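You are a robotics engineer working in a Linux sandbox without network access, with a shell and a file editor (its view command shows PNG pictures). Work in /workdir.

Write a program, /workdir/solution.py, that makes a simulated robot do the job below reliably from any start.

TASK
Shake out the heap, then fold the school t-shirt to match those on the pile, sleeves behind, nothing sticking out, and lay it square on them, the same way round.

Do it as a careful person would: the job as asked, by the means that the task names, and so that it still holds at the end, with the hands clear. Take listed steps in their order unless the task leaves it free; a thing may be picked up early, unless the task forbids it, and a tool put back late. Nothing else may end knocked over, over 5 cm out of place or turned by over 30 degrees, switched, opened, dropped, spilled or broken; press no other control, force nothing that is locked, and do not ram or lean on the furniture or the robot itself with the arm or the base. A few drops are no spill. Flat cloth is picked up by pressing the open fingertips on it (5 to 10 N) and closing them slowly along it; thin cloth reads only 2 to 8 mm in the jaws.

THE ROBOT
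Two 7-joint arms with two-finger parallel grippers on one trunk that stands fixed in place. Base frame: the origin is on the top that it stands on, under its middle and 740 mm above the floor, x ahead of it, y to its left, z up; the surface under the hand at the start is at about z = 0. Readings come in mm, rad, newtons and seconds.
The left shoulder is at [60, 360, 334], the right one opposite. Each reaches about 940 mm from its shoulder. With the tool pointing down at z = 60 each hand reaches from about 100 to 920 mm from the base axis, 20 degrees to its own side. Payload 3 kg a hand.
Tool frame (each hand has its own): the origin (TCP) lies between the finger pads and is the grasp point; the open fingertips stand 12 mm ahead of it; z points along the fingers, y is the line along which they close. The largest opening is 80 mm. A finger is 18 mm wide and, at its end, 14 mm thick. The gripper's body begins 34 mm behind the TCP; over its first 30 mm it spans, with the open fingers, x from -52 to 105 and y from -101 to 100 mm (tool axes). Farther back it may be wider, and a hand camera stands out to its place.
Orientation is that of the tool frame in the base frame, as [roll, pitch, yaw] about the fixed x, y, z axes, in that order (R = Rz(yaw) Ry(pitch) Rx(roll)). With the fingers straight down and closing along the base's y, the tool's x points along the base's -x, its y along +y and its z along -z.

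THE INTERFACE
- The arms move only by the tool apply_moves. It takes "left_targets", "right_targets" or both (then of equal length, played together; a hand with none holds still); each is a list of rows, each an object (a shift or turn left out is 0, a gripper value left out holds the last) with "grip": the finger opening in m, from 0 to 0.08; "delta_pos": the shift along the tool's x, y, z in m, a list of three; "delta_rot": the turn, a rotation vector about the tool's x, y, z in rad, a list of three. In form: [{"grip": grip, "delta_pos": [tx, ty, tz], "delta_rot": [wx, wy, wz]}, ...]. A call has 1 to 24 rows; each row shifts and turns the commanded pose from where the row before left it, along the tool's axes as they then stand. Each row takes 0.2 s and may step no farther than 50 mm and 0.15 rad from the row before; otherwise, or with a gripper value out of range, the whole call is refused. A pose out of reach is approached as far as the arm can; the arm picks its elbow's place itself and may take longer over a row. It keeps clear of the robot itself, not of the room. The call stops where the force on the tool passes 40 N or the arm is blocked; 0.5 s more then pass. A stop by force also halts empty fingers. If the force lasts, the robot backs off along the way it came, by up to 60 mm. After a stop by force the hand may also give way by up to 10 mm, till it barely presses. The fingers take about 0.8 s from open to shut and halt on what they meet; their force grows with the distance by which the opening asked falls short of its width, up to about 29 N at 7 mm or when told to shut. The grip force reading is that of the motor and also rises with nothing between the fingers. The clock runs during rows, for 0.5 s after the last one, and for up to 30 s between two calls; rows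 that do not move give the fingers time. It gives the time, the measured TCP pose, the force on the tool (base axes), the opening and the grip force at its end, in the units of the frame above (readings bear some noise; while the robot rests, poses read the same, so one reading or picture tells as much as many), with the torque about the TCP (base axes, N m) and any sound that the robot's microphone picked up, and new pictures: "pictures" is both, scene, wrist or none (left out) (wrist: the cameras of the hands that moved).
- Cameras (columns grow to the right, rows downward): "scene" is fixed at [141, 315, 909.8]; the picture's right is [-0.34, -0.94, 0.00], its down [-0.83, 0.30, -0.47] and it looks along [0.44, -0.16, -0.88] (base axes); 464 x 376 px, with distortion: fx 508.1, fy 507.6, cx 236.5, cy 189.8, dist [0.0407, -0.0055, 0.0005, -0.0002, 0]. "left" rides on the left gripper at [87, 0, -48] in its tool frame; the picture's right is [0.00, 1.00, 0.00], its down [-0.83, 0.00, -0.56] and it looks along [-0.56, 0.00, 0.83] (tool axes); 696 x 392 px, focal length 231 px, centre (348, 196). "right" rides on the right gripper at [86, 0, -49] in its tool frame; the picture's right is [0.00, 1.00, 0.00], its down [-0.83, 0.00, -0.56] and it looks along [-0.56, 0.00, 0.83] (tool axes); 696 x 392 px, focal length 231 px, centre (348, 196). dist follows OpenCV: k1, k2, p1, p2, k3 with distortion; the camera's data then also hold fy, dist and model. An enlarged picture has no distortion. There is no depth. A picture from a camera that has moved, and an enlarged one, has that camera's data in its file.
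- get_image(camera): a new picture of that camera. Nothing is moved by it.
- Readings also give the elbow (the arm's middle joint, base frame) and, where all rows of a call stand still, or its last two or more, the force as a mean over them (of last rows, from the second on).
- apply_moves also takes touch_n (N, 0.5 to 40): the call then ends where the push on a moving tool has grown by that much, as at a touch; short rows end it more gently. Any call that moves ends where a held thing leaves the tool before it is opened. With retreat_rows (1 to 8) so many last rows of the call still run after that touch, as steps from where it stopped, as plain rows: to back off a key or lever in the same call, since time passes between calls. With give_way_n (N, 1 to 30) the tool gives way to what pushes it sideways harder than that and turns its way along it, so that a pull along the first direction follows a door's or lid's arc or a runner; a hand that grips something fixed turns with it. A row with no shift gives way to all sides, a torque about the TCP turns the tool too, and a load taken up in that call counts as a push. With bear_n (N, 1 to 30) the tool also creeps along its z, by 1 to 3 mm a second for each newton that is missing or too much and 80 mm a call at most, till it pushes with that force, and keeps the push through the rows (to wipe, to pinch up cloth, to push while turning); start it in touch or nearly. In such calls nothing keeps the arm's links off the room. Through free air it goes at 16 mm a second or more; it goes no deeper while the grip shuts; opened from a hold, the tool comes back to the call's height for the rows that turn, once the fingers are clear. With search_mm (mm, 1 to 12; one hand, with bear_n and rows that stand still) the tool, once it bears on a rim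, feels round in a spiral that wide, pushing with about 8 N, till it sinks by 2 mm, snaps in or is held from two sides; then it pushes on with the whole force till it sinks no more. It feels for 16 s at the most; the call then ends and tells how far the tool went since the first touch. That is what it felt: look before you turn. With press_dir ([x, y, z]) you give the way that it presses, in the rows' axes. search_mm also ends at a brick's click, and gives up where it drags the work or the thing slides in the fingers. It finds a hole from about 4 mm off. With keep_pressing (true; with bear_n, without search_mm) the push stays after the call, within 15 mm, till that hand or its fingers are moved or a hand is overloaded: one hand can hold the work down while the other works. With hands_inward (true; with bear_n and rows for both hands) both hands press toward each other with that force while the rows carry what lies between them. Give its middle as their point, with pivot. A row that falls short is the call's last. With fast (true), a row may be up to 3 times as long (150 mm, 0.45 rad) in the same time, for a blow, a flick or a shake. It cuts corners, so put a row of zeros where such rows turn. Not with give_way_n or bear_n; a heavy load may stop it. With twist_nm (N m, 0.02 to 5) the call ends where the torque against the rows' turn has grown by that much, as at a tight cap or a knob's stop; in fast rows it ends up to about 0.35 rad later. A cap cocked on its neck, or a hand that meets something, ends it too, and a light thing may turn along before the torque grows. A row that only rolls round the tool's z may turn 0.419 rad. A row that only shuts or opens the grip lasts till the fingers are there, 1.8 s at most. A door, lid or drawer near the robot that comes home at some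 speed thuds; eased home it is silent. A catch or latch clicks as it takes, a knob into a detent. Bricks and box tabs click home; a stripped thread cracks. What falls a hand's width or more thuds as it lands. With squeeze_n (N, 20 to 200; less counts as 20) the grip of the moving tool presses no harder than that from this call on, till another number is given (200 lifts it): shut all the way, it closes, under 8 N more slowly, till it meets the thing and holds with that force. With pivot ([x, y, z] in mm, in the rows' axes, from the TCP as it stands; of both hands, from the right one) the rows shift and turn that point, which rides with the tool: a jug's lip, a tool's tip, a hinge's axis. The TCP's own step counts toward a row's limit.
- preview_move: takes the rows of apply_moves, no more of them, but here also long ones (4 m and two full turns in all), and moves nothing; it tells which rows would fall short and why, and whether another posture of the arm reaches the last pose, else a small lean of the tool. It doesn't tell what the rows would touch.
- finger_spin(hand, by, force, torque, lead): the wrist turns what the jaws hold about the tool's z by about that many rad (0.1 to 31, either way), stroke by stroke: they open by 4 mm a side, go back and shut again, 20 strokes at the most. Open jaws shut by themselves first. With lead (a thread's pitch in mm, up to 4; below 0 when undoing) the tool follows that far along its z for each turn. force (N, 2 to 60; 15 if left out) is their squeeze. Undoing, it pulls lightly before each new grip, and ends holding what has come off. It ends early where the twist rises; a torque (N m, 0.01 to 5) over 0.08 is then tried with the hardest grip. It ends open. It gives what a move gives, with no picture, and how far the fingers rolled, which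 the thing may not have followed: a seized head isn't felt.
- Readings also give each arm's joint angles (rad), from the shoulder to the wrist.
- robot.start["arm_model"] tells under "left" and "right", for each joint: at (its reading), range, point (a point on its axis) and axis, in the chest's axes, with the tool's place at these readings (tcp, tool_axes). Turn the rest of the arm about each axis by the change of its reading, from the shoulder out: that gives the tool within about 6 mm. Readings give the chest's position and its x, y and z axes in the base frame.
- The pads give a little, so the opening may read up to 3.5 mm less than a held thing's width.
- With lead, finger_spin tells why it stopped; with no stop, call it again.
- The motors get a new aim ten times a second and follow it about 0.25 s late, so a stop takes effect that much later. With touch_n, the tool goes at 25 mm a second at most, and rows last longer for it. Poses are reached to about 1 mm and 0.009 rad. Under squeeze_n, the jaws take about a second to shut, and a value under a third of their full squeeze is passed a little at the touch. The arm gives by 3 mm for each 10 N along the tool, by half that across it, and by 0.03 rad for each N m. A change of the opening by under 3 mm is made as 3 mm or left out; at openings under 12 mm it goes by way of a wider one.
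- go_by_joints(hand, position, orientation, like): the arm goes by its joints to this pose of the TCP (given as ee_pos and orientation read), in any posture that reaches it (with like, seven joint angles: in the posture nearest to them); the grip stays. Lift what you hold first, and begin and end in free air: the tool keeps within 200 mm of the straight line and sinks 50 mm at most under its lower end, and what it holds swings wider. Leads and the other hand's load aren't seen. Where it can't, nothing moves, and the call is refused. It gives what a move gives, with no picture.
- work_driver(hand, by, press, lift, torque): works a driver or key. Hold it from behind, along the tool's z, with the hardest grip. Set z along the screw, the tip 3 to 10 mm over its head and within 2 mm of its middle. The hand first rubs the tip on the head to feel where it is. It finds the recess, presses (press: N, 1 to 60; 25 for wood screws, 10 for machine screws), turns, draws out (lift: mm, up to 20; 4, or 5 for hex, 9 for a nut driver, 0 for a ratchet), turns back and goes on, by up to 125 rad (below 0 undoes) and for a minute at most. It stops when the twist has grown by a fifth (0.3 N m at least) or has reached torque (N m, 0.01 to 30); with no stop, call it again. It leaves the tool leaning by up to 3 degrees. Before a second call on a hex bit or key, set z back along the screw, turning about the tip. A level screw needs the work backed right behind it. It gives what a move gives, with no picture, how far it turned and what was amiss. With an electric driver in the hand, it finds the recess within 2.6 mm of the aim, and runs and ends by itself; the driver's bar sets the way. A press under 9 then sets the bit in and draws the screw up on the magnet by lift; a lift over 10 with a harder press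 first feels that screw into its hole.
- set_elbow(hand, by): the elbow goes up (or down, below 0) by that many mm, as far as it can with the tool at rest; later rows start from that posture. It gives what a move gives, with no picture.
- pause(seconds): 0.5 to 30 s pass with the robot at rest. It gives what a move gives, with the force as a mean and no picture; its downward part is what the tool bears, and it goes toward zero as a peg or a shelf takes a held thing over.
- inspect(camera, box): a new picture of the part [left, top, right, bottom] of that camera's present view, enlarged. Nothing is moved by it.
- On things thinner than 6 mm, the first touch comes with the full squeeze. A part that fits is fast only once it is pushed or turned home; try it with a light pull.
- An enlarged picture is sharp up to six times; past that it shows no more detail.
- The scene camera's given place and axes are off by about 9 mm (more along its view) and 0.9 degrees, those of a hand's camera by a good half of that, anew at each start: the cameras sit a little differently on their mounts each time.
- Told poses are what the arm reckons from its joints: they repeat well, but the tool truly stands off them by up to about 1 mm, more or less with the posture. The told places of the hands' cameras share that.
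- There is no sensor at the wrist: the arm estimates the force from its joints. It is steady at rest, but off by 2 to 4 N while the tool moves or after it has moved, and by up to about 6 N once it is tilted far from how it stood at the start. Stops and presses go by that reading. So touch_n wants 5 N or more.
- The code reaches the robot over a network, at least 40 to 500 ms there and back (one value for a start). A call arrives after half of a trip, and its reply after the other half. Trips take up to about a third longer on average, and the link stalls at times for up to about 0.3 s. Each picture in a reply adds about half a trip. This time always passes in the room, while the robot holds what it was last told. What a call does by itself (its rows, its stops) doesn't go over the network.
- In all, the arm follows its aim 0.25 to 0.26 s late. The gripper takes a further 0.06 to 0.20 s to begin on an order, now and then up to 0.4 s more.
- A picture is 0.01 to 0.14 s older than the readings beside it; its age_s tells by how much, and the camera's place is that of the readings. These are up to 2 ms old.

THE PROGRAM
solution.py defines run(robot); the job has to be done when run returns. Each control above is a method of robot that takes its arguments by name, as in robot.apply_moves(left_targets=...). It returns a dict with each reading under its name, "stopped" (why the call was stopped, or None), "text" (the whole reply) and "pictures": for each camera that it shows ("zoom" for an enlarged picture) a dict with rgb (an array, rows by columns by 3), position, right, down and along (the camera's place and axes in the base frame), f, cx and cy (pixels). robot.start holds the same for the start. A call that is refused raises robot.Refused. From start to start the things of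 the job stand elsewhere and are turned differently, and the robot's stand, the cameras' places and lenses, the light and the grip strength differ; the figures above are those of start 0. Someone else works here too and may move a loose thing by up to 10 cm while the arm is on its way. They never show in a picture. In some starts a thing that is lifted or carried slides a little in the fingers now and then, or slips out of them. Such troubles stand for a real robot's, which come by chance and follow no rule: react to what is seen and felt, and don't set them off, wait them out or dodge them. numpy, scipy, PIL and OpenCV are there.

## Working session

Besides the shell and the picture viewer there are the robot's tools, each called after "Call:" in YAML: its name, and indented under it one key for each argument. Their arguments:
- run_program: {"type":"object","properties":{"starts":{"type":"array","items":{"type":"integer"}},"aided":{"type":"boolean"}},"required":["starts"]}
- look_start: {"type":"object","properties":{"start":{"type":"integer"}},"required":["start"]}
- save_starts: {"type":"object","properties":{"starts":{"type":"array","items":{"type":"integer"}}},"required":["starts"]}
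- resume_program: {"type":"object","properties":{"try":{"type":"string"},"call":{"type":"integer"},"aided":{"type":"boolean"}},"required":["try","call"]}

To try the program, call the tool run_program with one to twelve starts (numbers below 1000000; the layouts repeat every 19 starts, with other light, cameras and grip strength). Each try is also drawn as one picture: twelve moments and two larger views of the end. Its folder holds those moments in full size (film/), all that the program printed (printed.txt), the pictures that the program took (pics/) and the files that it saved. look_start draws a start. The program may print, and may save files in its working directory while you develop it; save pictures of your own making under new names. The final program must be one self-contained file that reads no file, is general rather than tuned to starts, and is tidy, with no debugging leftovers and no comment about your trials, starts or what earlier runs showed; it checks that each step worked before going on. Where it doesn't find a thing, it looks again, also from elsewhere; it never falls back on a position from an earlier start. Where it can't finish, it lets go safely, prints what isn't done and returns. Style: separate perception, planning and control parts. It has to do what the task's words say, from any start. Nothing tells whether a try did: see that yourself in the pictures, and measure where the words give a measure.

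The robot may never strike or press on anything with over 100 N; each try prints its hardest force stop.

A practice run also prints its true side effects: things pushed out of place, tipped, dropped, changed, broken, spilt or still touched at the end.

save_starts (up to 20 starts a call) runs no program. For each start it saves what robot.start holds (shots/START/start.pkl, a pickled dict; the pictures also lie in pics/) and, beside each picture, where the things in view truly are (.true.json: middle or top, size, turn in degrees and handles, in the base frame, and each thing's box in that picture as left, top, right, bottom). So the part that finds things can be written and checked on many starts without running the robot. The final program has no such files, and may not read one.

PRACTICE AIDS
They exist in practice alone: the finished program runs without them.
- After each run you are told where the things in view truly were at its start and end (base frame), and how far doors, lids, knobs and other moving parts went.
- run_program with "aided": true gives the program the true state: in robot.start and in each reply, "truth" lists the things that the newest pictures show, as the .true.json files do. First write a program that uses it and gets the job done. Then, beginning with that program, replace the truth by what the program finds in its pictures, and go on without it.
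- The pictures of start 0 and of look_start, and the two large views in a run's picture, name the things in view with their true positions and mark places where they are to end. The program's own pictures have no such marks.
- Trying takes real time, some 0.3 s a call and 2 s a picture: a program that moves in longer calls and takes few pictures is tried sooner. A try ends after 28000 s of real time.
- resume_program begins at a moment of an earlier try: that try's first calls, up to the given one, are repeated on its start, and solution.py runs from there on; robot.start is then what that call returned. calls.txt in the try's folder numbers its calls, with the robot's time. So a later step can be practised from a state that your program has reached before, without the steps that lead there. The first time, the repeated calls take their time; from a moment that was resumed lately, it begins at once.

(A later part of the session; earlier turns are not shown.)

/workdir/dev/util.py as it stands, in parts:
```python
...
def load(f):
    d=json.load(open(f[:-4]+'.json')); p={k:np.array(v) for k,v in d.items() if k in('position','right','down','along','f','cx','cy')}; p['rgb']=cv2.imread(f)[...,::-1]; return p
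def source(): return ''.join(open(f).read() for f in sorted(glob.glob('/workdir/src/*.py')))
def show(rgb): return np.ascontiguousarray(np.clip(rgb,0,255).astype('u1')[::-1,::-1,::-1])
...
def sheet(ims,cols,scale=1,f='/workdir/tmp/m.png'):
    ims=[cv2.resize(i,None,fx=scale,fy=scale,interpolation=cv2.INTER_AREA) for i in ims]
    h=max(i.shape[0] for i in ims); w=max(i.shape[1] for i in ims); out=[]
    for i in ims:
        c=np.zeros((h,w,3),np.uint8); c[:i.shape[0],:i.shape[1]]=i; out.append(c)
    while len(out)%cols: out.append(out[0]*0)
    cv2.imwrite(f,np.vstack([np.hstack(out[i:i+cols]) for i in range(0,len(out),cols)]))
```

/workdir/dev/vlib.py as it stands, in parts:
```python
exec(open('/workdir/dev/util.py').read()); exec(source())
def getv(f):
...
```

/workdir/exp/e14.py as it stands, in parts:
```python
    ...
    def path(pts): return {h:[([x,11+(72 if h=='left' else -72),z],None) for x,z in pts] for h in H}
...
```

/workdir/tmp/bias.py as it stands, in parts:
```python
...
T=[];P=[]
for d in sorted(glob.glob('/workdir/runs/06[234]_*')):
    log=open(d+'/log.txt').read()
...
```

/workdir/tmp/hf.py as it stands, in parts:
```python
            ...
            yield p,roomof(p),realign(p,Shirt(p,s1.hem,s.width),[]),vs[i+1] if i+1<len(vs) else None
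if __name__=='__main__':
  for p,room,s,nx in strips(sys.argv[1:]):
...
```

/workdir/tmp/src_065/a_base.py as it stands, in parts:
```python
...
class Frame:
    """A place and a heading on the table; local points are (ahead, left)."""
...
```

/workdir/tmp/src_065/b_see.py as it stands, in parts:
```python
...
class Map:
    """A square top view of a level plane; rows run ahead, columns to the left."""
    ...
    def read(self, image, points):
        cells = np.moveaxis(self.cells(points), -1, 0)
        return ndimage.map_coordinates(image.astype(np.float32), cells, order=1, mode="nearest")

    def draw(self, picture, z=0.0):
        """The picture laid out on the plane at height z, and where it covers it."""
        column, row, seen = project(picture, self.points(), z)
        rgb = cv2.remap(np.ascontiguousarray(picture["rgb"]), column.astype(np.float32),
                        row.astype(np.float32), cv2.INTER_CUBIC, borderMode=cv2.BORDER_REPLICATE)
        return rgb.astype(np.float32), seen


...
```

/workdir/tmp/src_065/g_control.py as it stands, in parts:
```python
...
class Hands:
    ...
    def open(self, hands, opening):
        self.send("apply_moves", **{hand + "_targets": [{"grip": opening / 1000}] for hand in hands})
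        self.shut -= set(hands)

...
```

Call:
run_program:
  starts: [209,211,212,213,214,215,217,221,223,224,226,227]
  aided: false

```text
start 209: the program ran to its end; ended at 566 s after 239 calls; force stops 0; side effects: none; picture: runs/065_start209/film.png
truly, at the start (base frame, mm): blue school t-shirt middle [548.0, 330.0, 32.0], its own corners (two of the hem, then the upper outer ends) [[473.0, 358.0, 1.0], [543.0, 336.0, 1.0], [553.0, 220.0, 1.0], [528.0, 423.0, 1.0]], the middle of its top edge [615.0, 276.0, 5.0], 21% lying open; dial middle [800.0, -140.0, 208.0], turned to 0.0 degrees (shut 0.0, open 355.0); kitchen timer middle [800.0, -140.0, 177.0], turned 0.0 degrees
truly, at the end (base frame, mm): blue school t-shirt middle [312.0, -459.0, 64.0], its own corners (two of the hem, then the upper outer ends) [[414.0, -445.0, 58.0], [400.0, -500.0, 60.0], [324.0, -527.0, 67.0], [335.0, -427.0, 65.0]], the middle of its top edge [410.0, -477.0, 54.0], 26% lying open; folded school t-shirt middle [316.0, -461.0, 39.0], turned -98.0 degrees; folded school t-shirt middle [315.0, -463.0, 18.0], turned -101.0 degrees; laundry board middle [314.0, -458.0, 4.0], turned -100.0 degrees
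truly, parts that move: dial turns from 0 (shut) to 355 (open) degrees: 0 at the start, 0 to 0 on the way, 0 at the end; gadget drawer slides from 0 (shut) to 390 (open) mm: 0 at the start, 0 to 0 on the way, 0 at the end; tub drawer slides from 0 (shut) to 390 (open) mm: 0 at the start, 0 to 0 on the way, 0 at the end
Beginning anew: collar off the middle
Done: the shirt lies folded on the pile.

start 211: the program ran to its end; ended at 291 s after 121 calls; force stops 0; side effects: none; picture: runs/065_start211/film.png
truly, at the start (base frame, mm): blue school t-shirt middle [411.0, 501.0, 32.0], its own corners (two of the hem, then the upper outer ends) [[341.0, 464.0, 1.0], [404.0, 501.0, 1.0], [496.0, 430.0, 1.0], [330.0, 549.0, 1.0]], the middle of its top edge [497.0, 514.0, 5.0], 20% lying open; dial middle [750.0, 10.0, 208.0], turned to 0.0 degrees (shut 0.0, open 355.0); kitchen timer middle [750.0, 10.0, 177.0], turned 0.0 degrees; empty can middle [920.0, 50.0, 219.0], turned 0.0 degrees; kitchen scale middle [780.0, -250.0, 169.0], turned 0.0 degrees
truly, at the end (base frame, mm): blue school t-shirt middle [294.0, -307.0, 65.0], its own corners (two of the hem, then the upper outer ends) [[411.0, -265.0, 66.0], [366.0, -375.0, 67.0], [290.0, -356.0, 59.0], [274.0, -228.0, 71.0]], the middle of its top edge [391.0, -342.0, 53.0], 28% lying open
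truly, parts that move: dial turns from 0 (shut) to 355 (open) degrees: 0 at the start, 0 to 0 on the way, 0 at the end; kitchen scale tare button slides from 0 (shut) to 2 (open) mm: -0 at the start, -0 to -0 on the way, -0 at the end; gadget drawer slides from 0 (shut) to 390 (open) mm: 0 at the start, 0 to 0 on the way, 0 at the end; tub drawer slides from 0 (shut) to 390 (open) mm: 0 at the start, 0 to 0 on the way, 0 at the end
Done: the shirt lies folded on the pile.

start 212: the program ran to its end; ended at 306 s after 123 calls; force stops 0; side effects: none; picture: runs/065_start212/film.png
truly, at the start (base frame, mm): blue school t-shirt middle [470.0, 476.0, 32.0], its own corners (two of the hem, then the upper outer ends) [[391.0, 470.0, 1.0], [463.0, 480.0, 1.0], [521.0, 378.0, 1.0], [414.0, 552.0, 1.0]], the middle of its top edge [554.0, 455.0, 5.0], 21% lying open; dial middle [750.0, 10.0, 208.0], turned to 0.0 degrees (shut 0.0, open 355.0); kitchen timer middle [750.0, 10.0, 177.0], turned 0.0 degrees; empty can middle [920.0, 50.0, 219.0], turned 0.0 degrees; kitchen scale middle [780.0, -250.0, 169.0], turned 0.0 degrees
truly, at the end (base frame, mm): blue school t-shirt middle [270.0, -309.0, 65.0], its own corners (two of the hem, then the upper outer ends) [[353.0, -233.0, 60.0], [363.0, -326.0, 69.0], [296.0, -395.0, 59.0], [262.0, -248.0, 60.0]], the middle of its top edge [375.0, -298.0, 51.0], 27% lying open
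truly, parts that move: dial turns from 0 (shut) to 355 (open) degrees: 0 at the start, 0 to 0 on the way, 0 at the end; gadget drawer slides from 0 (shut) to 390 (open) mm: 0 at the start, 0 to 0 on the way, 0 at the end; tub drawer slides from 0 (shut) to 390 (open) mm: 0 at the start, 0 to 0 on the way, 0 at the end
Done: the shirt lies folded on the pile.

start 213: the program ran to its end; ended at 1982 s after 794 calls; force stops 0; side effects: none; picture: runs/065_start213/film.png
truly, at the start (base frame, mm): blue school t-shirt middle [471.0, 475.0, 32.0], its own corners (two of the hem, then the upper outer ends) [[393.0, 460.0, 1.0], [464.0, 478.0, 1.0], [534.0, 385.0, 1.0], [406.0, 544.0, 1.0]], the middle of its top edge [557.0, 465.0, 5.0], 21% lying open; dial middle [750.0, 10.0, 208.0], turned to 0.0 degrees (shut 0.0, open 355.0); kitchen timer middle [750.0, 10.0, 177.0], turned 0.0 degrees; empty can middle [920.0, 50.0, 219.0], turned 0.0 degrees; kitchen scale middle [780.0, -250.0, 169.0], turned 0.0 degrees
truly, at the end (base frame, mm): blue school t-shirt middle [288.0, -300.0, 63.0], its own corners (two of the hem, then the upper outer ends) [[354.0, -229.0, 61.0], [366.0, -303.0, 58.0], [318.0, -370.0, 60.0], [298.0, -316.0, 74.0]], the middle of its top edge [393.0, -282.0, 55.0], 27% lying open
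truly, parts that move: dial turns from 0 (shut) to 355 (open) degrees: 0 at the start, 0 to 0 on the way, 0 at the end; kitchen scale tare button slides from 0 (shut) to 2 (open) mm: -0 at the start, -0 to -0 on the way, -0 at the end; gadget drawer slides from 0 (shut) to 390 (open) mm: 0 at the start, 0 to 0 on the way, 0 at the end; tub drawer slides from 0 (shut) to 390 (open) mm: 0 at the start, 0 to 0 on the way, 0 at the end
Beginning anew: off the pile's middle
Looking again: no cloth between the fingers
Beginning anew: something sticks out
Looking again: no cloth between the fingers
Looking again: no way to lift the shirt onto the pile
Done: the shirt lies folded on the pile.

start 214: the program ran to its end; ended at 338 s after 147 calls; force stops 0; side effects: none; picture: runs/065_start214/film.png
truly, at the start (base frame, mm): blue school t-shirt middle [470.0, 402.0, 32.0], its own corners (two of the hem, then the upper outer ends) [[398.0, 368.0, 1.0], [463.0, 403.0, 1.0], [553.0, 328.0, 1.0], [391.0, 453.0, 1.0]], the middle of its top edge [557.0, 412.0, 5.0], 20% lying open; dial middle [800.0, -90.0, 208.0], turned to 0.0 degrees (shut 0.0, open 355.0); kitchen timer middle [800.0, -90.0, 177.0], turned 0.0 degrees
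truly, at the end (base frame, mm): blue school t-shirt middle [330.0, -379.0, 63.0], its own corners (two of the hem, then the upper outer ends) [[423.0, -343.0, 63.0], [419.0, -430.0, 63.0], [331.0, -467.0, 62.0], [308.0, -289.0, 60.0]], the middle of its top edge [439.0, -402.0, 51.0], 28% lying open; folded school t-shirt middle [342.0, -382.0, 39.0], turned -94.0 degrees
truly, parts that move: dial turns from 0 (shut) to 355 (open) degrees: 0 at the start, 0 to 0 on the way, 0 at the end; gadget drawer slides from 0 (shut) to 390 (open) mm: 0 at the start, 0 to 0 on the way, 0 at the end; tub drawer slides from 0 (shut) to 390 (open) mm: 0 at the start, 0 to 0 on the way, 0 at the end
Done: the shirt lies folded on the pile.

start 215: the program ran to its end; ended at 2138 s after 897 calls; force stops 4, the hardest at 40 N; side effects: none; picture: runs/065_start215/film.png
truly, at the start (base frame, mm): blue school t-shirt middle [551.0, 421.0, 32.0], its own corners (two of the hem, then the upper outer ends) [[474.0, 437.0, 1.0], [546.0, 426.0, 1.0], [574.0, 313.0, 1.0], [518.0, 509.0, 1.0]], the middle of its top edge [627.0, 378.0, 5.0], 21% lying open; dial middle [800.0, -90.0, 208.0], turned to 0.0 degrees (shut 0.0, open 355.0); kitchen timer middle [800.0, -90.0, 177.0], turned 0.0 degrees
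truly, at the end (base frame, mm): blue school t-shirt middle [446.0, 15.0, 19.0], its own corners (two of the hem, then the upper outer ends) [[414.0, -171.0, 11.0], [439.0, -212.0, 4.0], [485.0, 128.0, 43.0], [427.0, 132.0, 8.0]], the middle of its top edge [410.0, 174.0, 4.0], 31% lying open; folded school t-shirt middle [353.0, -395.0, 39.0], turned -77.0 degrees
truly, parts that move: dial turns from 0 (shut) to 355 (open) degrees: 0 at the start, 0 to 0 on the way, 0 at the end; gadget drawer slides from 0 (shut) to 390 (open) mm: 0 at the start, 0 to 0 on the way, 0 at the end; tub drawer slides from 0 (shut) to 390 (open) mm: 0 at the start, 0 to 0 on the way, 0 at the end; kitchen scale tare button slides from 0 (shut) to 2 (open) mm: -0 at the start, -0 to -0 on the way, -0 at the end
Beginning anew: too long or too short, something sticks out
Beginning anew: creased
Looking again: stopped in row 1 (left hand): the force on the tool passed its limit at 40 N (the readings are from after the stop); the commanded pose is now the measured one
Looking again: no cloth between the fingers
Looking again: no cloth between the fingers
Not done: the shirt is not folded and on the pile

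start 217: the program ran to its end; ended at 441 s after 188 calls; force stops 1, the hardest at 40 N; side effects: none; picture: runs/065_start217/film.png
truly, at the start (base frame, mm): blue school t-shirt middle [502.0, 271.0, 32.0], its own corners (two of the hem, then the upper outer ends) [[423.0, 277.0, 1.0], [496.0, 275.0, 1.0], [538.0, 166.0, 1.0], [459.0, 354.0, 1.0]], the middle of its top edge [582.0, 237.0, 5.0], 21% lying open; dial middle [750.0, -190.0, 208.0], turned to 0.0 degrees (shut 0.0, open 355.0); kitchen timer middle [750.0, -190.0, 177.0], turned 0.0 degrees
truly, at the end (base frame, mm): blue school t-shirt middle [295.0, -494.0, 64.0], its own corners (two of the hem, then the upper outer ends) [[353.0, -414.0, 57.0], [383.0, -497.0, 60.0], [327.0, -561.0, 58.0], [241.0, -434.0, 59.0]], the middle of its top edge [398.0, -457.0, 51.0], 27% lying open; folded school t-shirt middle [306.0, -486.0, 39.0], turned -64.0 degrees; folded school t-shirt middle [303.0, -486.0, 18.0], turned -67.0 degrees; laundry board middle [302.0, -485.0, 4.0], turned -65.0 degrees
truly, parts that move: dial turns from 0 (shut) to 355 (open) degrees: 0 at the start, 0 to 0 on the way, 0 at the end; gadget drawer slides from 0 (shut) to 390 (open) mm: 0 at the start, 0 to 0 on the way, 0 at the end; tub drawer slides from 0 (shut) to 390 (open) mm: 0 at the start, 0 to 0 on the way, 0 at the end
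Looking again: stopped in row 3 (right hand): the force on the tool passed its limit at 40 N (the readings are from after the stop); the commanded pose is now the measured one
Done: the shirt lies folded on the pile.

start 221: the program ran to its end; ended at 340 s after 154 calls; force stops 0; side effects: none; picture: runs/065_start221/film.png
truly, at the start (base frame, mm): blue school t-shirt middle [495.0, 309.0, 32.0], its own corners (two of the hem, then the upper outer ends) [[416.0, 304.0, 1.0], [488.0, 313.0, 1.0], [545.0, 211.0, 1.0], [439.0, 386.0, 1.0]], the middle of its top edge [579.0, 288.0, 5.0], 20% lying open; dial middle [750.0, -190.0, 208.0], turned to 0.0 degrees (shut 0.0, open 355.0); kitchen timer middle [750.0, -190.0, 177.0], turned 0.0 degrees
truly, at the end (base frame, mm): blue school t-shirt middle [286.0, -485.0, 63.0], its own corners (two of the hem, then the upper outer ends) [[384.0, -463.0, 57.0], [341.0, -544.0, 68.0], [299.0, -546.0, 59.0], [298.0, -419.0, 59.0]], the middle of its top edge [377.0, -517.0, 51.0], 27% lying open; folded school t-shirt middle [302.0, -493.0, 39.0], turned -99.0 degrees; folded school t-shirt middle [301.0, -494.0, 18.0], turned -102.0 degrees; laundry board middle [300.0, -489.0, 4.0], turned -101.0 degrees
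truly, parts that move: dial turns from 0 (shut) to 355 (open) degrees: 0 at the start, 0 to 0 on the way, 0 at the end; gadget drawer slides from 0 (shut) to 390 (open) mm: 0 at the start, 0 to 0 on the way, 0 at the end; tub drawer slides from 0 (shut) to 390 (open) mm: 0 at the start, 0 to 0 on the way, 0 at the end
Looking again: no cloth between the fingers
Done: the shirt lies folded on the pile.

start 223: the program ran to its end; ended at 511 s after 216 calls; force stops 0; side effects: none; picture: runs/065_start223/film.png
truly, at the start (base frame, mm): blue school t-shirt middle [555.0, 362.0, 32.0], its own corners (two of the hem, then the upper outer ends) [[475.0, 361.0, 1.0], [548.0, 366.0, 1.0], [599.0, 261.0, 1.0], [503.0, 441.0, 1.0]], the middle of its top edge [637.0, 335.0, 5.0], 21% lying open; dial middle [800.0, -140.0, 208.0], turned to 0.0 degrees (shut 0.0, open 355.0); kitchen timer middle [800.0, -140.0, 177.0], turned 0.0 degrees
truly, at the end (base frame, mm): blue school t-shirt middle [309.0, -433.0, 62.0], its own corners (two of the hem, then the upper outer ends) [[419.0, -442.0, 60.0], [366.0, -507.0, 70.0], [347.0, -456.0, 56.0], [300.0, -465.0, 61.0]], the middle of its top edge [398.0, -491.0, 52.0], 28% lying open; folded school t-shirt middle [318.0, -439.0, 39.0], turned -119.0 degrees; folded school t-shirt middle [316.0, -430.0, 18.0], turned -122.0 degrees
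truly, parts that move: dial turns from 0 (shut) to 355 (open) degrees: 0 at the start, 0 to 0 on the way, 0 at the end; gadget drawer slides from 0 (shut) to 390 (open) mm: 0 at the start, 0 to 0 on the way, 0 at the end
Beginning anew: too wide or too narrow
Done: the shirt lies folded on the pile.

start 224: the program ran to its end; ended at 286 s after 126 calls; force stops 0; side effects: none; picture: runs/065_start224/film.png
truly, at the start (base frame, mm): blue school t-shirt middle [494.0, 278.0, 32.0], its own corners (two of the hem, then the upper outer ends) [[416.0, 291.0, 1.0], [488.0, 283.0, 1.0], [521.0, 171.0, 1.0], [457.0, 365.0, 1.0]], the middle of its top edge [571.0, 238.0, 5.0], 20% lying open; dial middle [750.0, -190.0, 208.0], turned to 0.0 degrees (shut 0.0, open 355.0); kitchen timer middle [750.0, -190.0, 177.0], turned 0.0 degrees
truly, at the end (base frame, mm): blue school t-shirt middle [301.0, -521.0, 63.0], its own corners (two of the hem, then the upper outer ends) [[403.0, -455.0, 60.0], [392.0, -553.0, 59.0], [319.0, -509.0, 56.0], [277.0, -464.0, 61.0]], the middle of its top edge [408.0, -504.0, 51.0], 28% lying open; folded school t-shirt middle [307.0, -518.0, 39.0], turned -80.0 degrees; folded school t-shirt middle [307.0, -508.0, 18.0], turned -83.0 degrees; laundry board middle [304.0, -515.0, 4.0], turned -81.0 degrees
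truly, parts that move: dial turns from 0 (shut) to 355 (open) degrees: 0 at the start, 0 to 0 on the way, 0 at the end; gadget drawer slides from 0 (shut) to 390 (open) mm: 0 at the start, 0 to 0 on the way, 0 at the end; tub drawer slides from 0 (shut) to 390 (open) mm: 0 at the start, 0 to 0 on the way, 0 at the end
Done: the shirt lies folded on the pile.

start 226: the program ran to its end; ended at 2141 s after 851 calls; force stops 2, the hardest at 40 N; side effects: none; picture: runs/065_start226/film.png
truly, at the start (base frame, mm): blue school t-shirt middle [490.0, 254.0, 32.0], its own corners (two of the hem, then the upper outer ends) [[416.0, 283.0, 1.0], [485.0, 260.0, 1.0], [493.0, 144.0, 1.0], [472.0, 347.0, 1.0]], the middle of its top edge [556.0, 198.0, 5.0], 20% lying open; dial middle [750.0, -190.0, 208.0], turned to 0.0 degrees (shut 0.0, open 355.0); kitchen timer middle [750.0, -190.0, 177.0], turned 0.0 degrees
truly, at the end (base frame, mm): blue school t-shirt middle [403.0, 12.0, 13.0], its own corners (two of the hem, then the upper outer ends) [[421.0, 168.0, 2.0], [388.0, 87.0, 36.0], [405.0, -250.0, 13.0], [371.0, 189.0, 8.0]], the middle of its top edge [378.0, -49.0, 2.0], 40% lying open; folded school t-shirt middle [266.0, -524.0, 39.0], turned -98.0 degrees; folded school t-shirt middle [264.0, -527.0, 18.0], turned -100.0 degrees; laundry board middle [263.0, -520.0, 4.0], turned -99.0 degrees
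truly, parts that move: dial turns from 0 (shut) to 355 (open) degrees: 0 at the start, 0 to 0 on the way, 0 at the end; gadget drawer slides from 0 (shut) to 390 (open) mm: 0 at the start, 0 to 0 on the way, 0 at the end; tub drawer slides from 0 (shut) to 390 (open) mm: 0 at the start, 0 to 0 on the way, 0 at the end
Looking again: the arms can't reach down onto the pile
Looking again: no cloth between the fingers
Looking again: the arms can't reach down onto the pile
Looking again: the arms can't reach down onto the pile
Looking again: no cloth between the fingers
Looking again: no cloth between the fingers
Looking again: the arms can't reach down onto the pile
Not done: the shirt is not folded and on the pile

start 227: the program ran to its end; ended at 631 s after 265 calls; force stops 0; side effects: none; picture: runs/065_start227/film.png
truly, at the start (base frame, mm): blue school t-shirt middle [538.0, 302.0, 32.0], its own corners (two of the hem, then the upper outer ends) [[458.0, 302.0, 1.0], [531.0, 306.0, 1.0], [582.0, 201.0, 1.0], [487.0, 382.0, 1.0]], the middle of its top edge [620.0, 275.0, 5.0], 21% lying open; dial middle [800.0, -140.0, 208.0], turned to 0.0 degrees (shut 0.0, open 355.0); kitchen timer middle [800.0, -140.0, 177.0], turned 0.0 degrees
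truly, at the end (base frame, mm): blue school t-shirt middle [292.0, -417.0, 63.0], its own corners (two of the hem, then the upper outer ends) [[382.0, -371.0, 63.0], [385.0, -452.0, 63.0], [285.0, -501.0, 72.0], [295.0, -423.0, 59.0]], the middle of its top edge [399.0, -402.0, 51.0], 27% lying open; folded school t-shirt middle [315.0, -414.0, 39.0], turned -84.0 degrees; folded school t-shirt middle [315.0, -408.0, 18.0], turned -87.0 degrees
truly, parts that move: dial turns from 0 (shut) to 355 (open) degrees: 0 at the start, 0 to 0 on the way, 0 at the end; gadget drawer slides from 0 (shut) to 390 (open) mm: 0 at the start, 0 to 0 on the way, 0 at the end
Beginning anew: something sticks out
Done: the shirt lies folded on the pile.
```

```bash
cd /workdir; ls runs/065_start215; ls runs/065_start215/pics | head -8; ls runs/065_start215/pics | wc -l; cat runs/065_start215/pics/$(ls runs/065_start215/pics | grep zoom.json | head -1); head -c 900 runs/065_start215/calls.txt; sed -n '200,215p' runs/065_start215/calls.txt | cut -c1-250; cat dev/util.py | head -40
```

```text
calls.txt
film
film.png
pics
printed.txt
solution.py
000_left.json
000_left.png
000_right.json
000_right.png
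000_scene.json
000_scene.png
002_left.json
002_left.png
318
{"position": [339.2, -396.1, 518.6], "right": [0.1215, 0.9926, 0.0012], "down": [0.9819, -0.1204, 0.1463], "along": [0.1453, -0.0166, -0.9892], "f": 461.6, "cx": 349.0, "cy": 264.0, "age_s": 0.094}1 2.5 s apply_moves
2 2.6 s get_image
3 2.8 s get_image
4 5.1 s apply_moves
5 5.3 s get_image
6 5.5 s get_image
7 9.1 s apply_moves
8 9.3 s get_image
9 11.9 s apply_moves
10 12.1 s get_image
11 14.7 s apply_moves
12 14.8 s get_image
13 17.3 s apply_moves
14 17.4 s get_image
15 19.9 s go_by_joints
16 22.9 s apply_moves
17 23.1 s get_image
18 26.2 s apply_moves
19 26.4 s get_image
20 29.4 s apply_moves
21 29.5 s get_image
22 29.8 s inspect
23 44.4 s apply_moves
24 44.5 s get_image
25 45.0 s inspect
26 48.9 s apply_moves
27 50.0 s apply_moves
28 52.8 s apply_moves
29 56.9 s apply_moves
30 59.3 s apply_moves
31 60.9 s apply_moves
32 65.0 s apply_moves
33 66.2 s apply_moves
34 67.5 s apply_moves
35 73.7 s apply_moves
36 73.9 s get_image
37 74.4 s inspect
38 78.8 s apply_moves
39 79.9 s apply_moves
40 82.7 s apply_moves
41 85.7 s apply_moves
42 88.4 s apply_moves
43 89.8 s apply_moves
44 94.1 200 463.0 s apply_moves
201 466.3 s apply_moves
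202 469.3 s apply_moves
203 470.8 s apply_moves
204 474.3 s apply_moves
205 475.4 s apply_moves
206 477.1 s apply_moves
207 482.6 s apply_moves
208 482.7 s get_image
209 483.2 s inspect
210 486.8 s go_by_joints
211 492.0 s apply_moves
212 493.0 s apply_moves
213 496.2 s apply_moves
214 500.3 s apply_moves
215 502.5 s apply_moves
import cv2,json,glob,numpy as np,sys,os,pickle,time
np.set_printoptions(precision=1, suppress=True, linewidth=170)
def load(f):
    d=json.load(open(f[:-4]+'.json')); p={k:np.array(v) for k,v in d.items() if k in('position','right','down','along','f','cx','cy')}; p['rgb']=cv2.imread(f)[...,::-1]; return p
def source(): return ''.join(open(f).read() for f in sorted(glob.glob('/workdir/src/*.py')))
def show(rgb): return np.ascontiguousarray(np.clip(rgb,0,255).astype('u1')[::-1,::-1,::-1])
def px(plan,pts):
    c=plan.cells(pts); n=2*plan.half/plan.step
    return np.round(n-c[...,::-1]).astype(np.int32)
def sheet(ims,cols,scale=1,f='/workdir/tmp/m.png'):
    ims=[cv2.resize(i,None,fx=scale,fy=scale,interpolation=cv2.INTER_AREA) for i in ims]
    h=max(i.shape[0] for i in ims); w=max(i.shape[1] for i in ims); out=[]
    for i in ims:
        c=np.zeros((h,w,3),np.uint8); c[:i.shape[0],:i.shape[1]]=i; out.append(c)
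    while len(out)%cols: out.append(out[0]*0)
    cv2.imwrite(f,np.vstack([np.hstack(out[i:i+cols]) for i in range(0,len(out),cols)]))
```

```bash
cd /workdir; cat > tmp/zv.py <<'EOF'
# top views of all zoom pictures of a clean run: python tmp/zv.py scale N RUN_startK[:from[:to]]
exec(open('/workdir/dev/util.py').read()); exec(source())
def zooms(d):
    T={int(l.split()[0]):float(l.split()[1]) for l in open(d+'/calls.txt')}
    for f in sorted(glob.glob(d+'/pics/*zoom.png'),key=lambda f:int(os.path.basename(f).split('_')[0])):
        n=int(os.path.basename(f).split('_')[0]); p=load(f); h,w=p['rgb'].shape[:2]
        ray=p['along']+p['right']*(w/2-p['cx'])/p['f']+p['down']*(h/2-p['cy'])/p['f']; c=(p['position']+ray*(6-p['position'][2])/ray[2])[:2]
        yield n,T.get(n,0),p,c
if __name__=='__main__':
  ims=[]
  for a in sys.argv[3:]:
    a,*r=a.split(':'); r=[int(x) for x in r]+[0,9999][len(r):]
    for n,t,p,c in zooms('/workdir/runs/'+a):
        if not r[0]<=n<=r[1]: continue
        rgb,seen=Map(Frame(c,0.),300,1.5).draw(p,6); im=show(rgb*seen[...,None]*1.2); cv2.putText(im,f'{n} t{t:.0f} {c[0]:.0f},{c[1]:.0f}',(4,28),0,1.0,(255,255,255),2); ims.append(im)
  sheet(ims,int(sys.argv[2]),float(sys.argv[1]))
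EOF
python tmp/zv.py 0.42 11 065_start215:30
```

```text
(no output)
```

View /workdir/tmp/m.png

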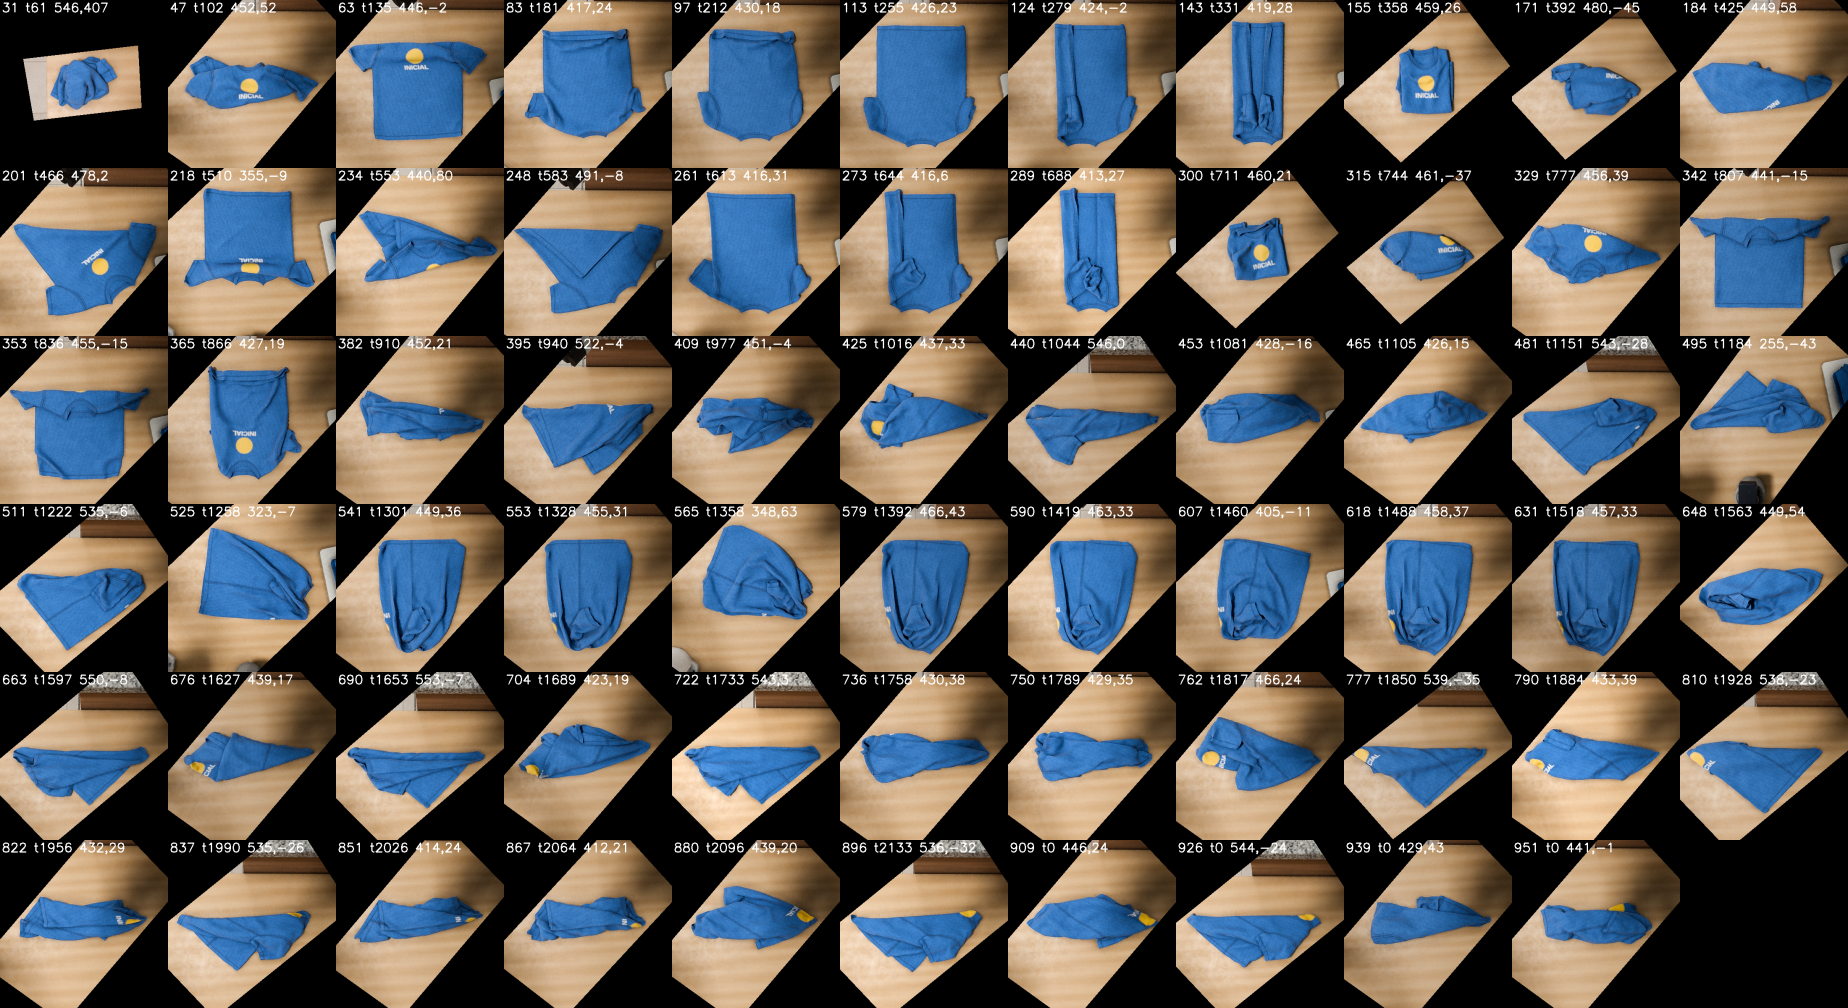

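```bash
cd /workdir; python tmp/zv.py 0.42 11 065_start213:30; cp tmp/m.png tmp/m2.png; python tmp/zv.py 0.42 11 065_start226:30
```

```text
(no output)
```

View /workdir/tmp/m2.png

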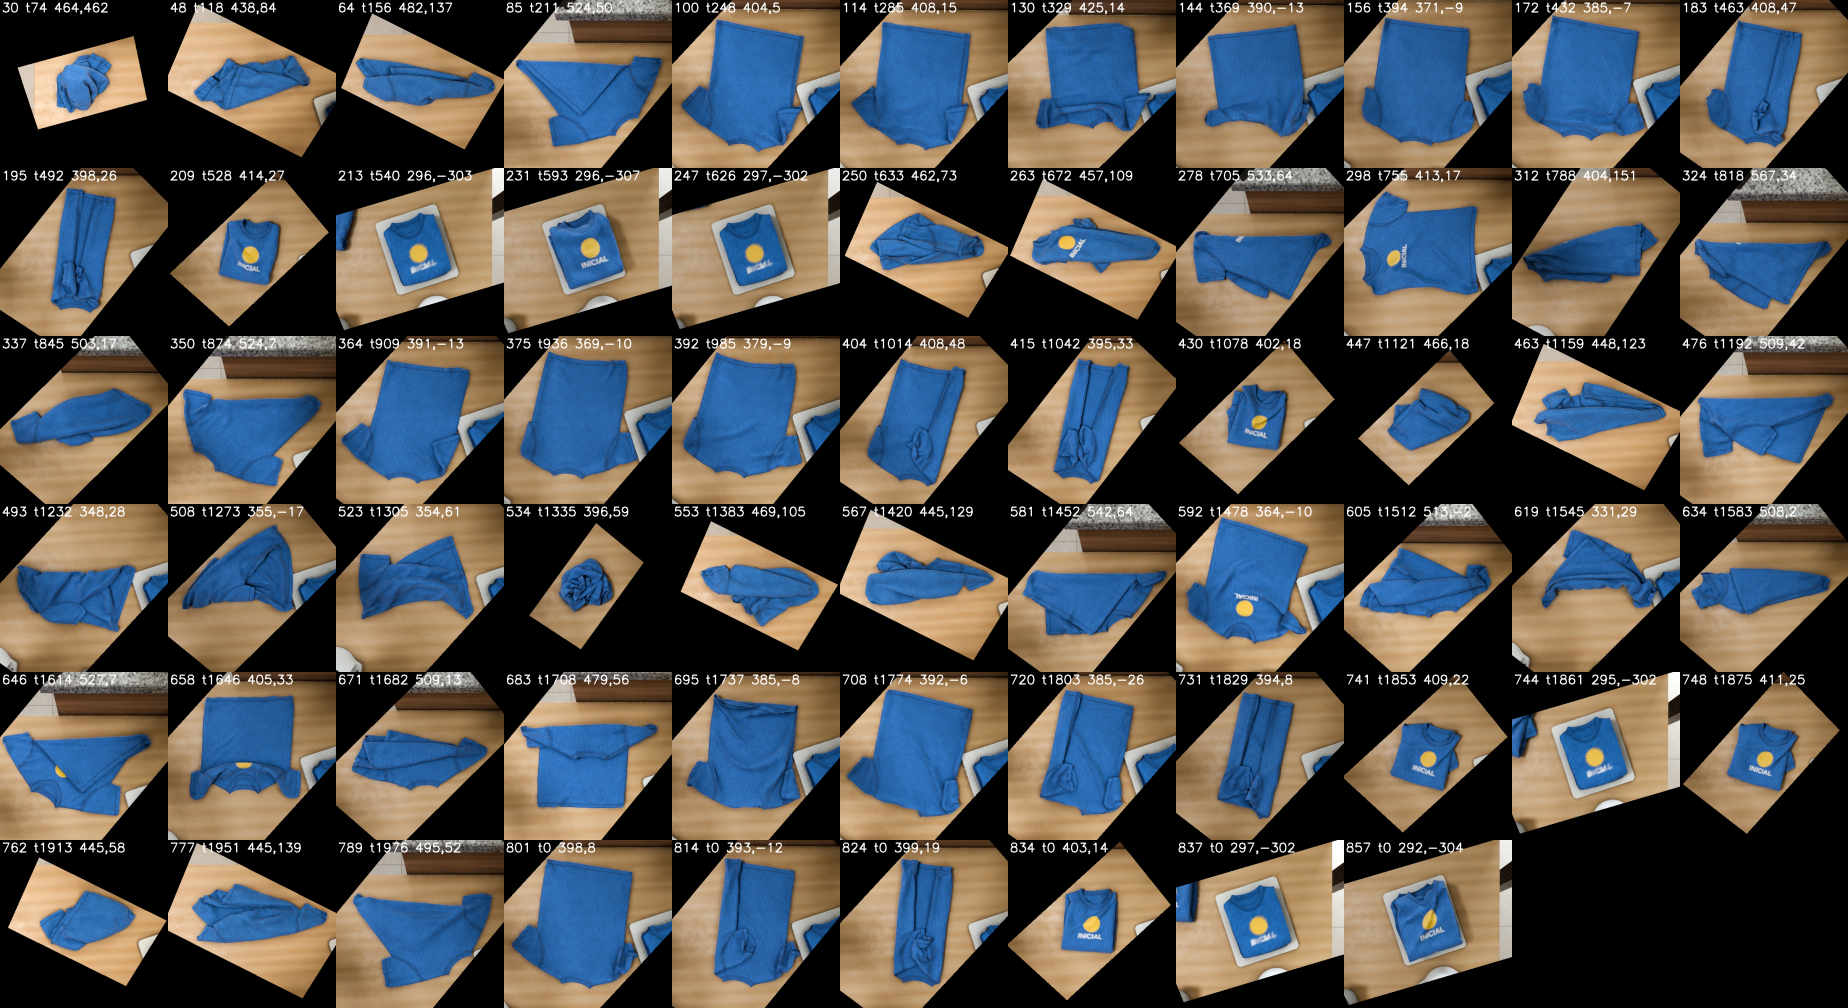

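View /workdir/tmp/m.png

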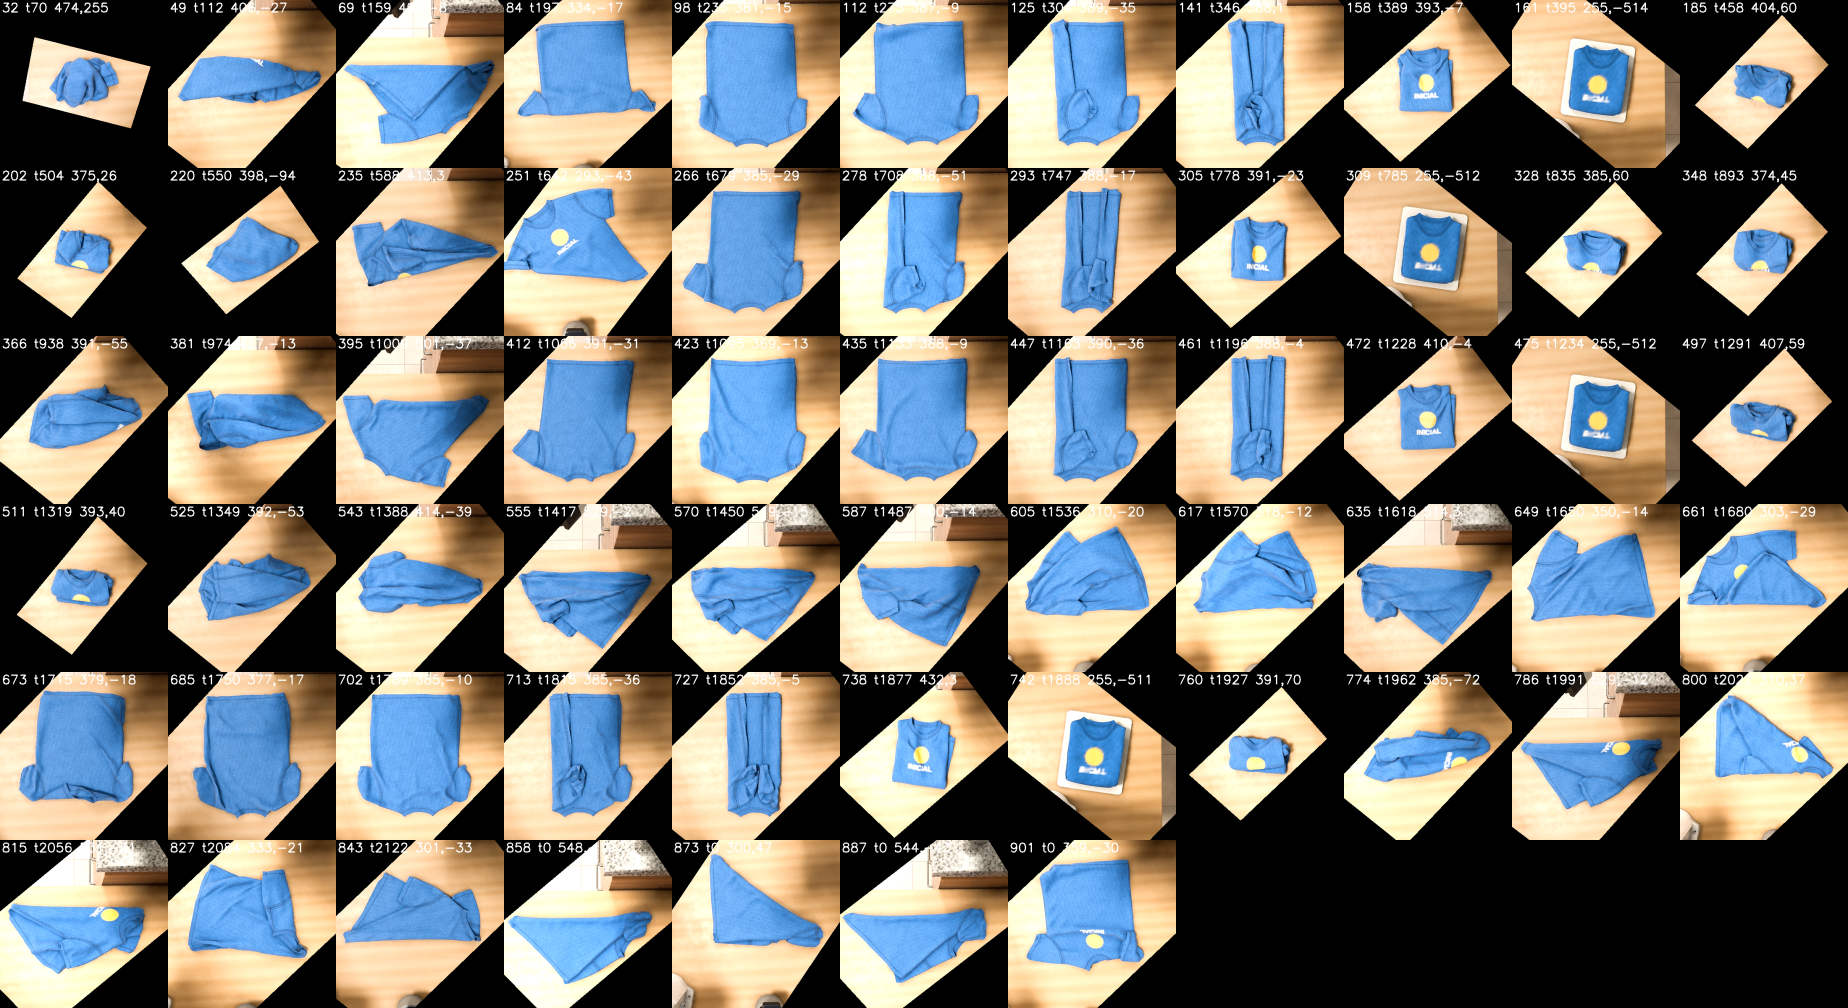

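```bash
cd /workdir; awk '$2>380 && $2<470' runs/065_start226/calls.txt | tr '\n' ';'; echo; ls runs/065_start226/pics | grep -E '^1[5-8][0-9].*png' | tr '\n' ' '; echo; sed -n '/LOOK v12/,/LOOK v14/p' runs/062_start150/log.txt | grep -v '^   shirt' | cut -c1-330; cat runs/065_start226/pics/161_zoom.json
```

```text
154 382.8 s apply_moves;155 384.0 s apply_moves;156 386.9 s apply_moves;157 387.9 s apply_moves;158 389.2 s apply_moves;159 390.6 s apply_moves;160 391.8 s apply_moves;161 394.7 s apply_moves;162 396.7 s apply_moves;163 398.0 s apply_moves;164 404.3 s apply_moves;165 409.4 s apply_moves;166 409.7 s get_image;167 410.3 s inspect;168 416.6 s apply_moves;169 418.7 s apply_moves;170 419.9 s apply_moves;171 422.8 s apply_moves;172 426.2 s apply_moves;173 428.6 s apply_moves;174 430.2 s apply_moves;175 434.4 s apply_moves;176 435.7 s apply_moves;177 437.2 s apply_moves;178 442.8 s apply_moves;179 445.9 s apply_moves;180 446.1 s get_image;181 448.8 s apply_moves;182 449.0 s get_image;183 449.6 s inspect;184 456.0 s apply_moves;185 457.9 s apply_moves;186 459.1 s apply_moves;187 462.0 s apply_moves;188 465.4 s apply_moves;189 467.9 s apply_moves;
157_right.png 158_zoom.png 160_right.png 161_zoom.png 184_right.png 185_zoom.png 
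LOOK v12 look(10,) call 160 t=383 after ['fold'] area 41184
   PACKET [422.   -4.4] 2.4 [227.  190.2] excess 6 crease 175 disc [-3.6 -0.4] fill 0.95 []
#161 go_by ['hand'] t=386/1244 r:[513  19 440] F[2 0 0] w80.2 q 
#162 apply  t=391/1248 l:[351 605 420] F[1 0 0] w79.8 q r:[ 295 -549  440] F[ 2 -2  0] w80.2 q 
LOOK v13 look_at_pile(45.0,) call 164 t=391 after ['fold'] area 36780
   PACKET [ 265.2 -524.8] -7.3 [214.1 178.2] excess 2 crease 8 disc [-13.4   1.8] fill 0.96 []
   plan_lift 0.0s (53, {'left': array([445. ,  71.3,  23. ,   4.8,   0.1,  -0.2]), 'right': array([451.2, -77.9,  23. ,   1.6,   0.1,   0.2])}, np.float64(145.01375641792933))
#165 apply  t=397/1256 l:[484  74 179] F[ 1 -1  1] w79.8 q r:[ 350 -605  419] F[ 0 -2  1] w80.2 q 
#166 apply  t=403/1260 l:[484  72  97] F[1 0 0] w79.8 q r:[492 -78  95] F[ 1 -1  0] w80.2 q 
#167 apply  t=405/1265 l:[484  74  29] F[1 0 1] w76.8 q r:[490 -76  30] F[ 2 -2  0] w77.1 q 
#168 apply ['bear_n'] t=408/1285 l:[446  70  21] F[0 0 8] w8.7 q r:[452 -77  20] F[0 0 7] w8.7 q 
#169 apply  t=411/1304 l:[ 396 -101  246] F[ 2 -1  0] w8.7 q r:[ 394 -251  249] F[ 1  0 -1] w8.4 q 
    every row is in reach
   PREVIEW True {'left': [295.1, -448.93, 250.01, 4.58, -0.3, -0.13], 'right': [274.88, -605.71, 250.01, 1.44, 0.22, 0.25]}
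#171 apply  t=414/1323 l:[ 296 -450  252] F[ 1 -1  1] w8.7 q r:[ 274 -606  249] F[1 1 0] w8.4 q 
   plan_lay_on_pile 0.2s 15
    every row is in reach
   PREVIEW True {'left': [194.57, -436.38, 211.01, -1.69, -0.15, -0.93], 'right': [164.77, -587.75, 211.01, 1.44, 0.0, 0.0]}
#173 apply  t=416/1339 l:[ 195 -436  243] F[0 0 1] w8.7 q[ 0.7  1.2  1.   1.1  0.1  1.  -0.8] r:[ 165 -588  243] F[ 3 -1  1] w8.4 q 
#174 pause ['seconds'] t=417/1348 
    every row is in reach
   PREVIEW True {'left': [223.34, -440.09, 197.61, -1.69, -0.12, -0.93], 'right': [193.53, -591.46, 197.61, 1.44, 0.0, 0.0]}
   HANGING H0[-84  53 256] H1[-84 -21 244] S2[-111  -28  193] S3[-94  29 182] N[-70   9 224] C[-104    3  188] top 267.0
#178 apply  t=422/1380 l:[ 293 -450   88] F[2 0 3] w8.7 q r:[ 275 -602   88] F[ 4 -1 -1] w8.4 q 
   LAID H0[18 47 93] H1[ 27 -22  88] S2[ -5 -34  60] S3[-6 19 55] N[45  8 74] C[-19   0  68] top 113.0
#180 apply  t=427/1405 l:[ 293 -451   87] F[1 0 3] w29.6 q r:[ 275 -602   88] F[ 3 -2 -1] w30.4 q 
#181 apply  t=430/1412 l:[ 339 -458  200] F[1 0 1] w29.6 q r:[ 319 -608  198] F[ 2 -2  0] w30.4 q 
#182 apply  t=435/1415 l:[629 289 399] F[2 0 1] w79.4 q r:[ 308 -573  411] F[ 1 -3  0] w79.4 q 
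#183 apply  t=438/1417 l:[348 605 419] F[ 1  0 -1] w79.4 q r:[ 297 -550  440] F[ 0 -2  0] w79.4 q 
   ONPILE H0[83 42 62] H1[ 58 -25  69] S2[ -1 -34  65] S3[-6 21 55] N[79  1 51] C[-5  0 65] top 94.0
LOOK v14 look_at_pile(62.0,) call 185 t=438 after ['stack'] area 38894
{"position": [249.2, -512.5, 522.8], "right": [0.6269, 0.7791, -0.0054], "down": [0.771, -0.6195, 0.1473], "along": [0.1115, -0.0965, -0.9891], "f": 491.7, "cx": 342.7, "cy": 264.2, "age_s": 0.043}
```

```bash
cd /workdir; grep -l "PREVIEW False" runs/06[1-4]_*/log.txt | while read f; do echo $f $(grep -c "PREVIEW False" $f) $(grep -o "plan_lay_on_pile [0-9.]*s [0-9]*" $f | tr '\n' ' '); done; grep -H plan_lay_on_pile runs/06[1-4]_*/log.txt | sed 's/runs.//; s/.log.txt//' | awk '{n=$1; sub(/.*start/,"",n); sub(/:/,"",n); printf "%d:%s ", n%19, $NF}' | tr ' ' '\n' | sort -n | tr '\n' ' '
```

```text
runs/063_start156/log.txt 16 plan_lay_on_pile 0.5s 27 plan_lay_on_pile 0.5s 27
0:27 0:27 2:27 2:27 2:27 3:27 3:27 4:27 4:27 5:27 5:27 5:27 6:27 6:27 6:27 7:27 7:27 8:18 8:18 9:27 9:27 10:27 10:27 10:27 10:27 12:27 12:27 13:27 13:27 14:27 16:27 17:15 18:27 
```

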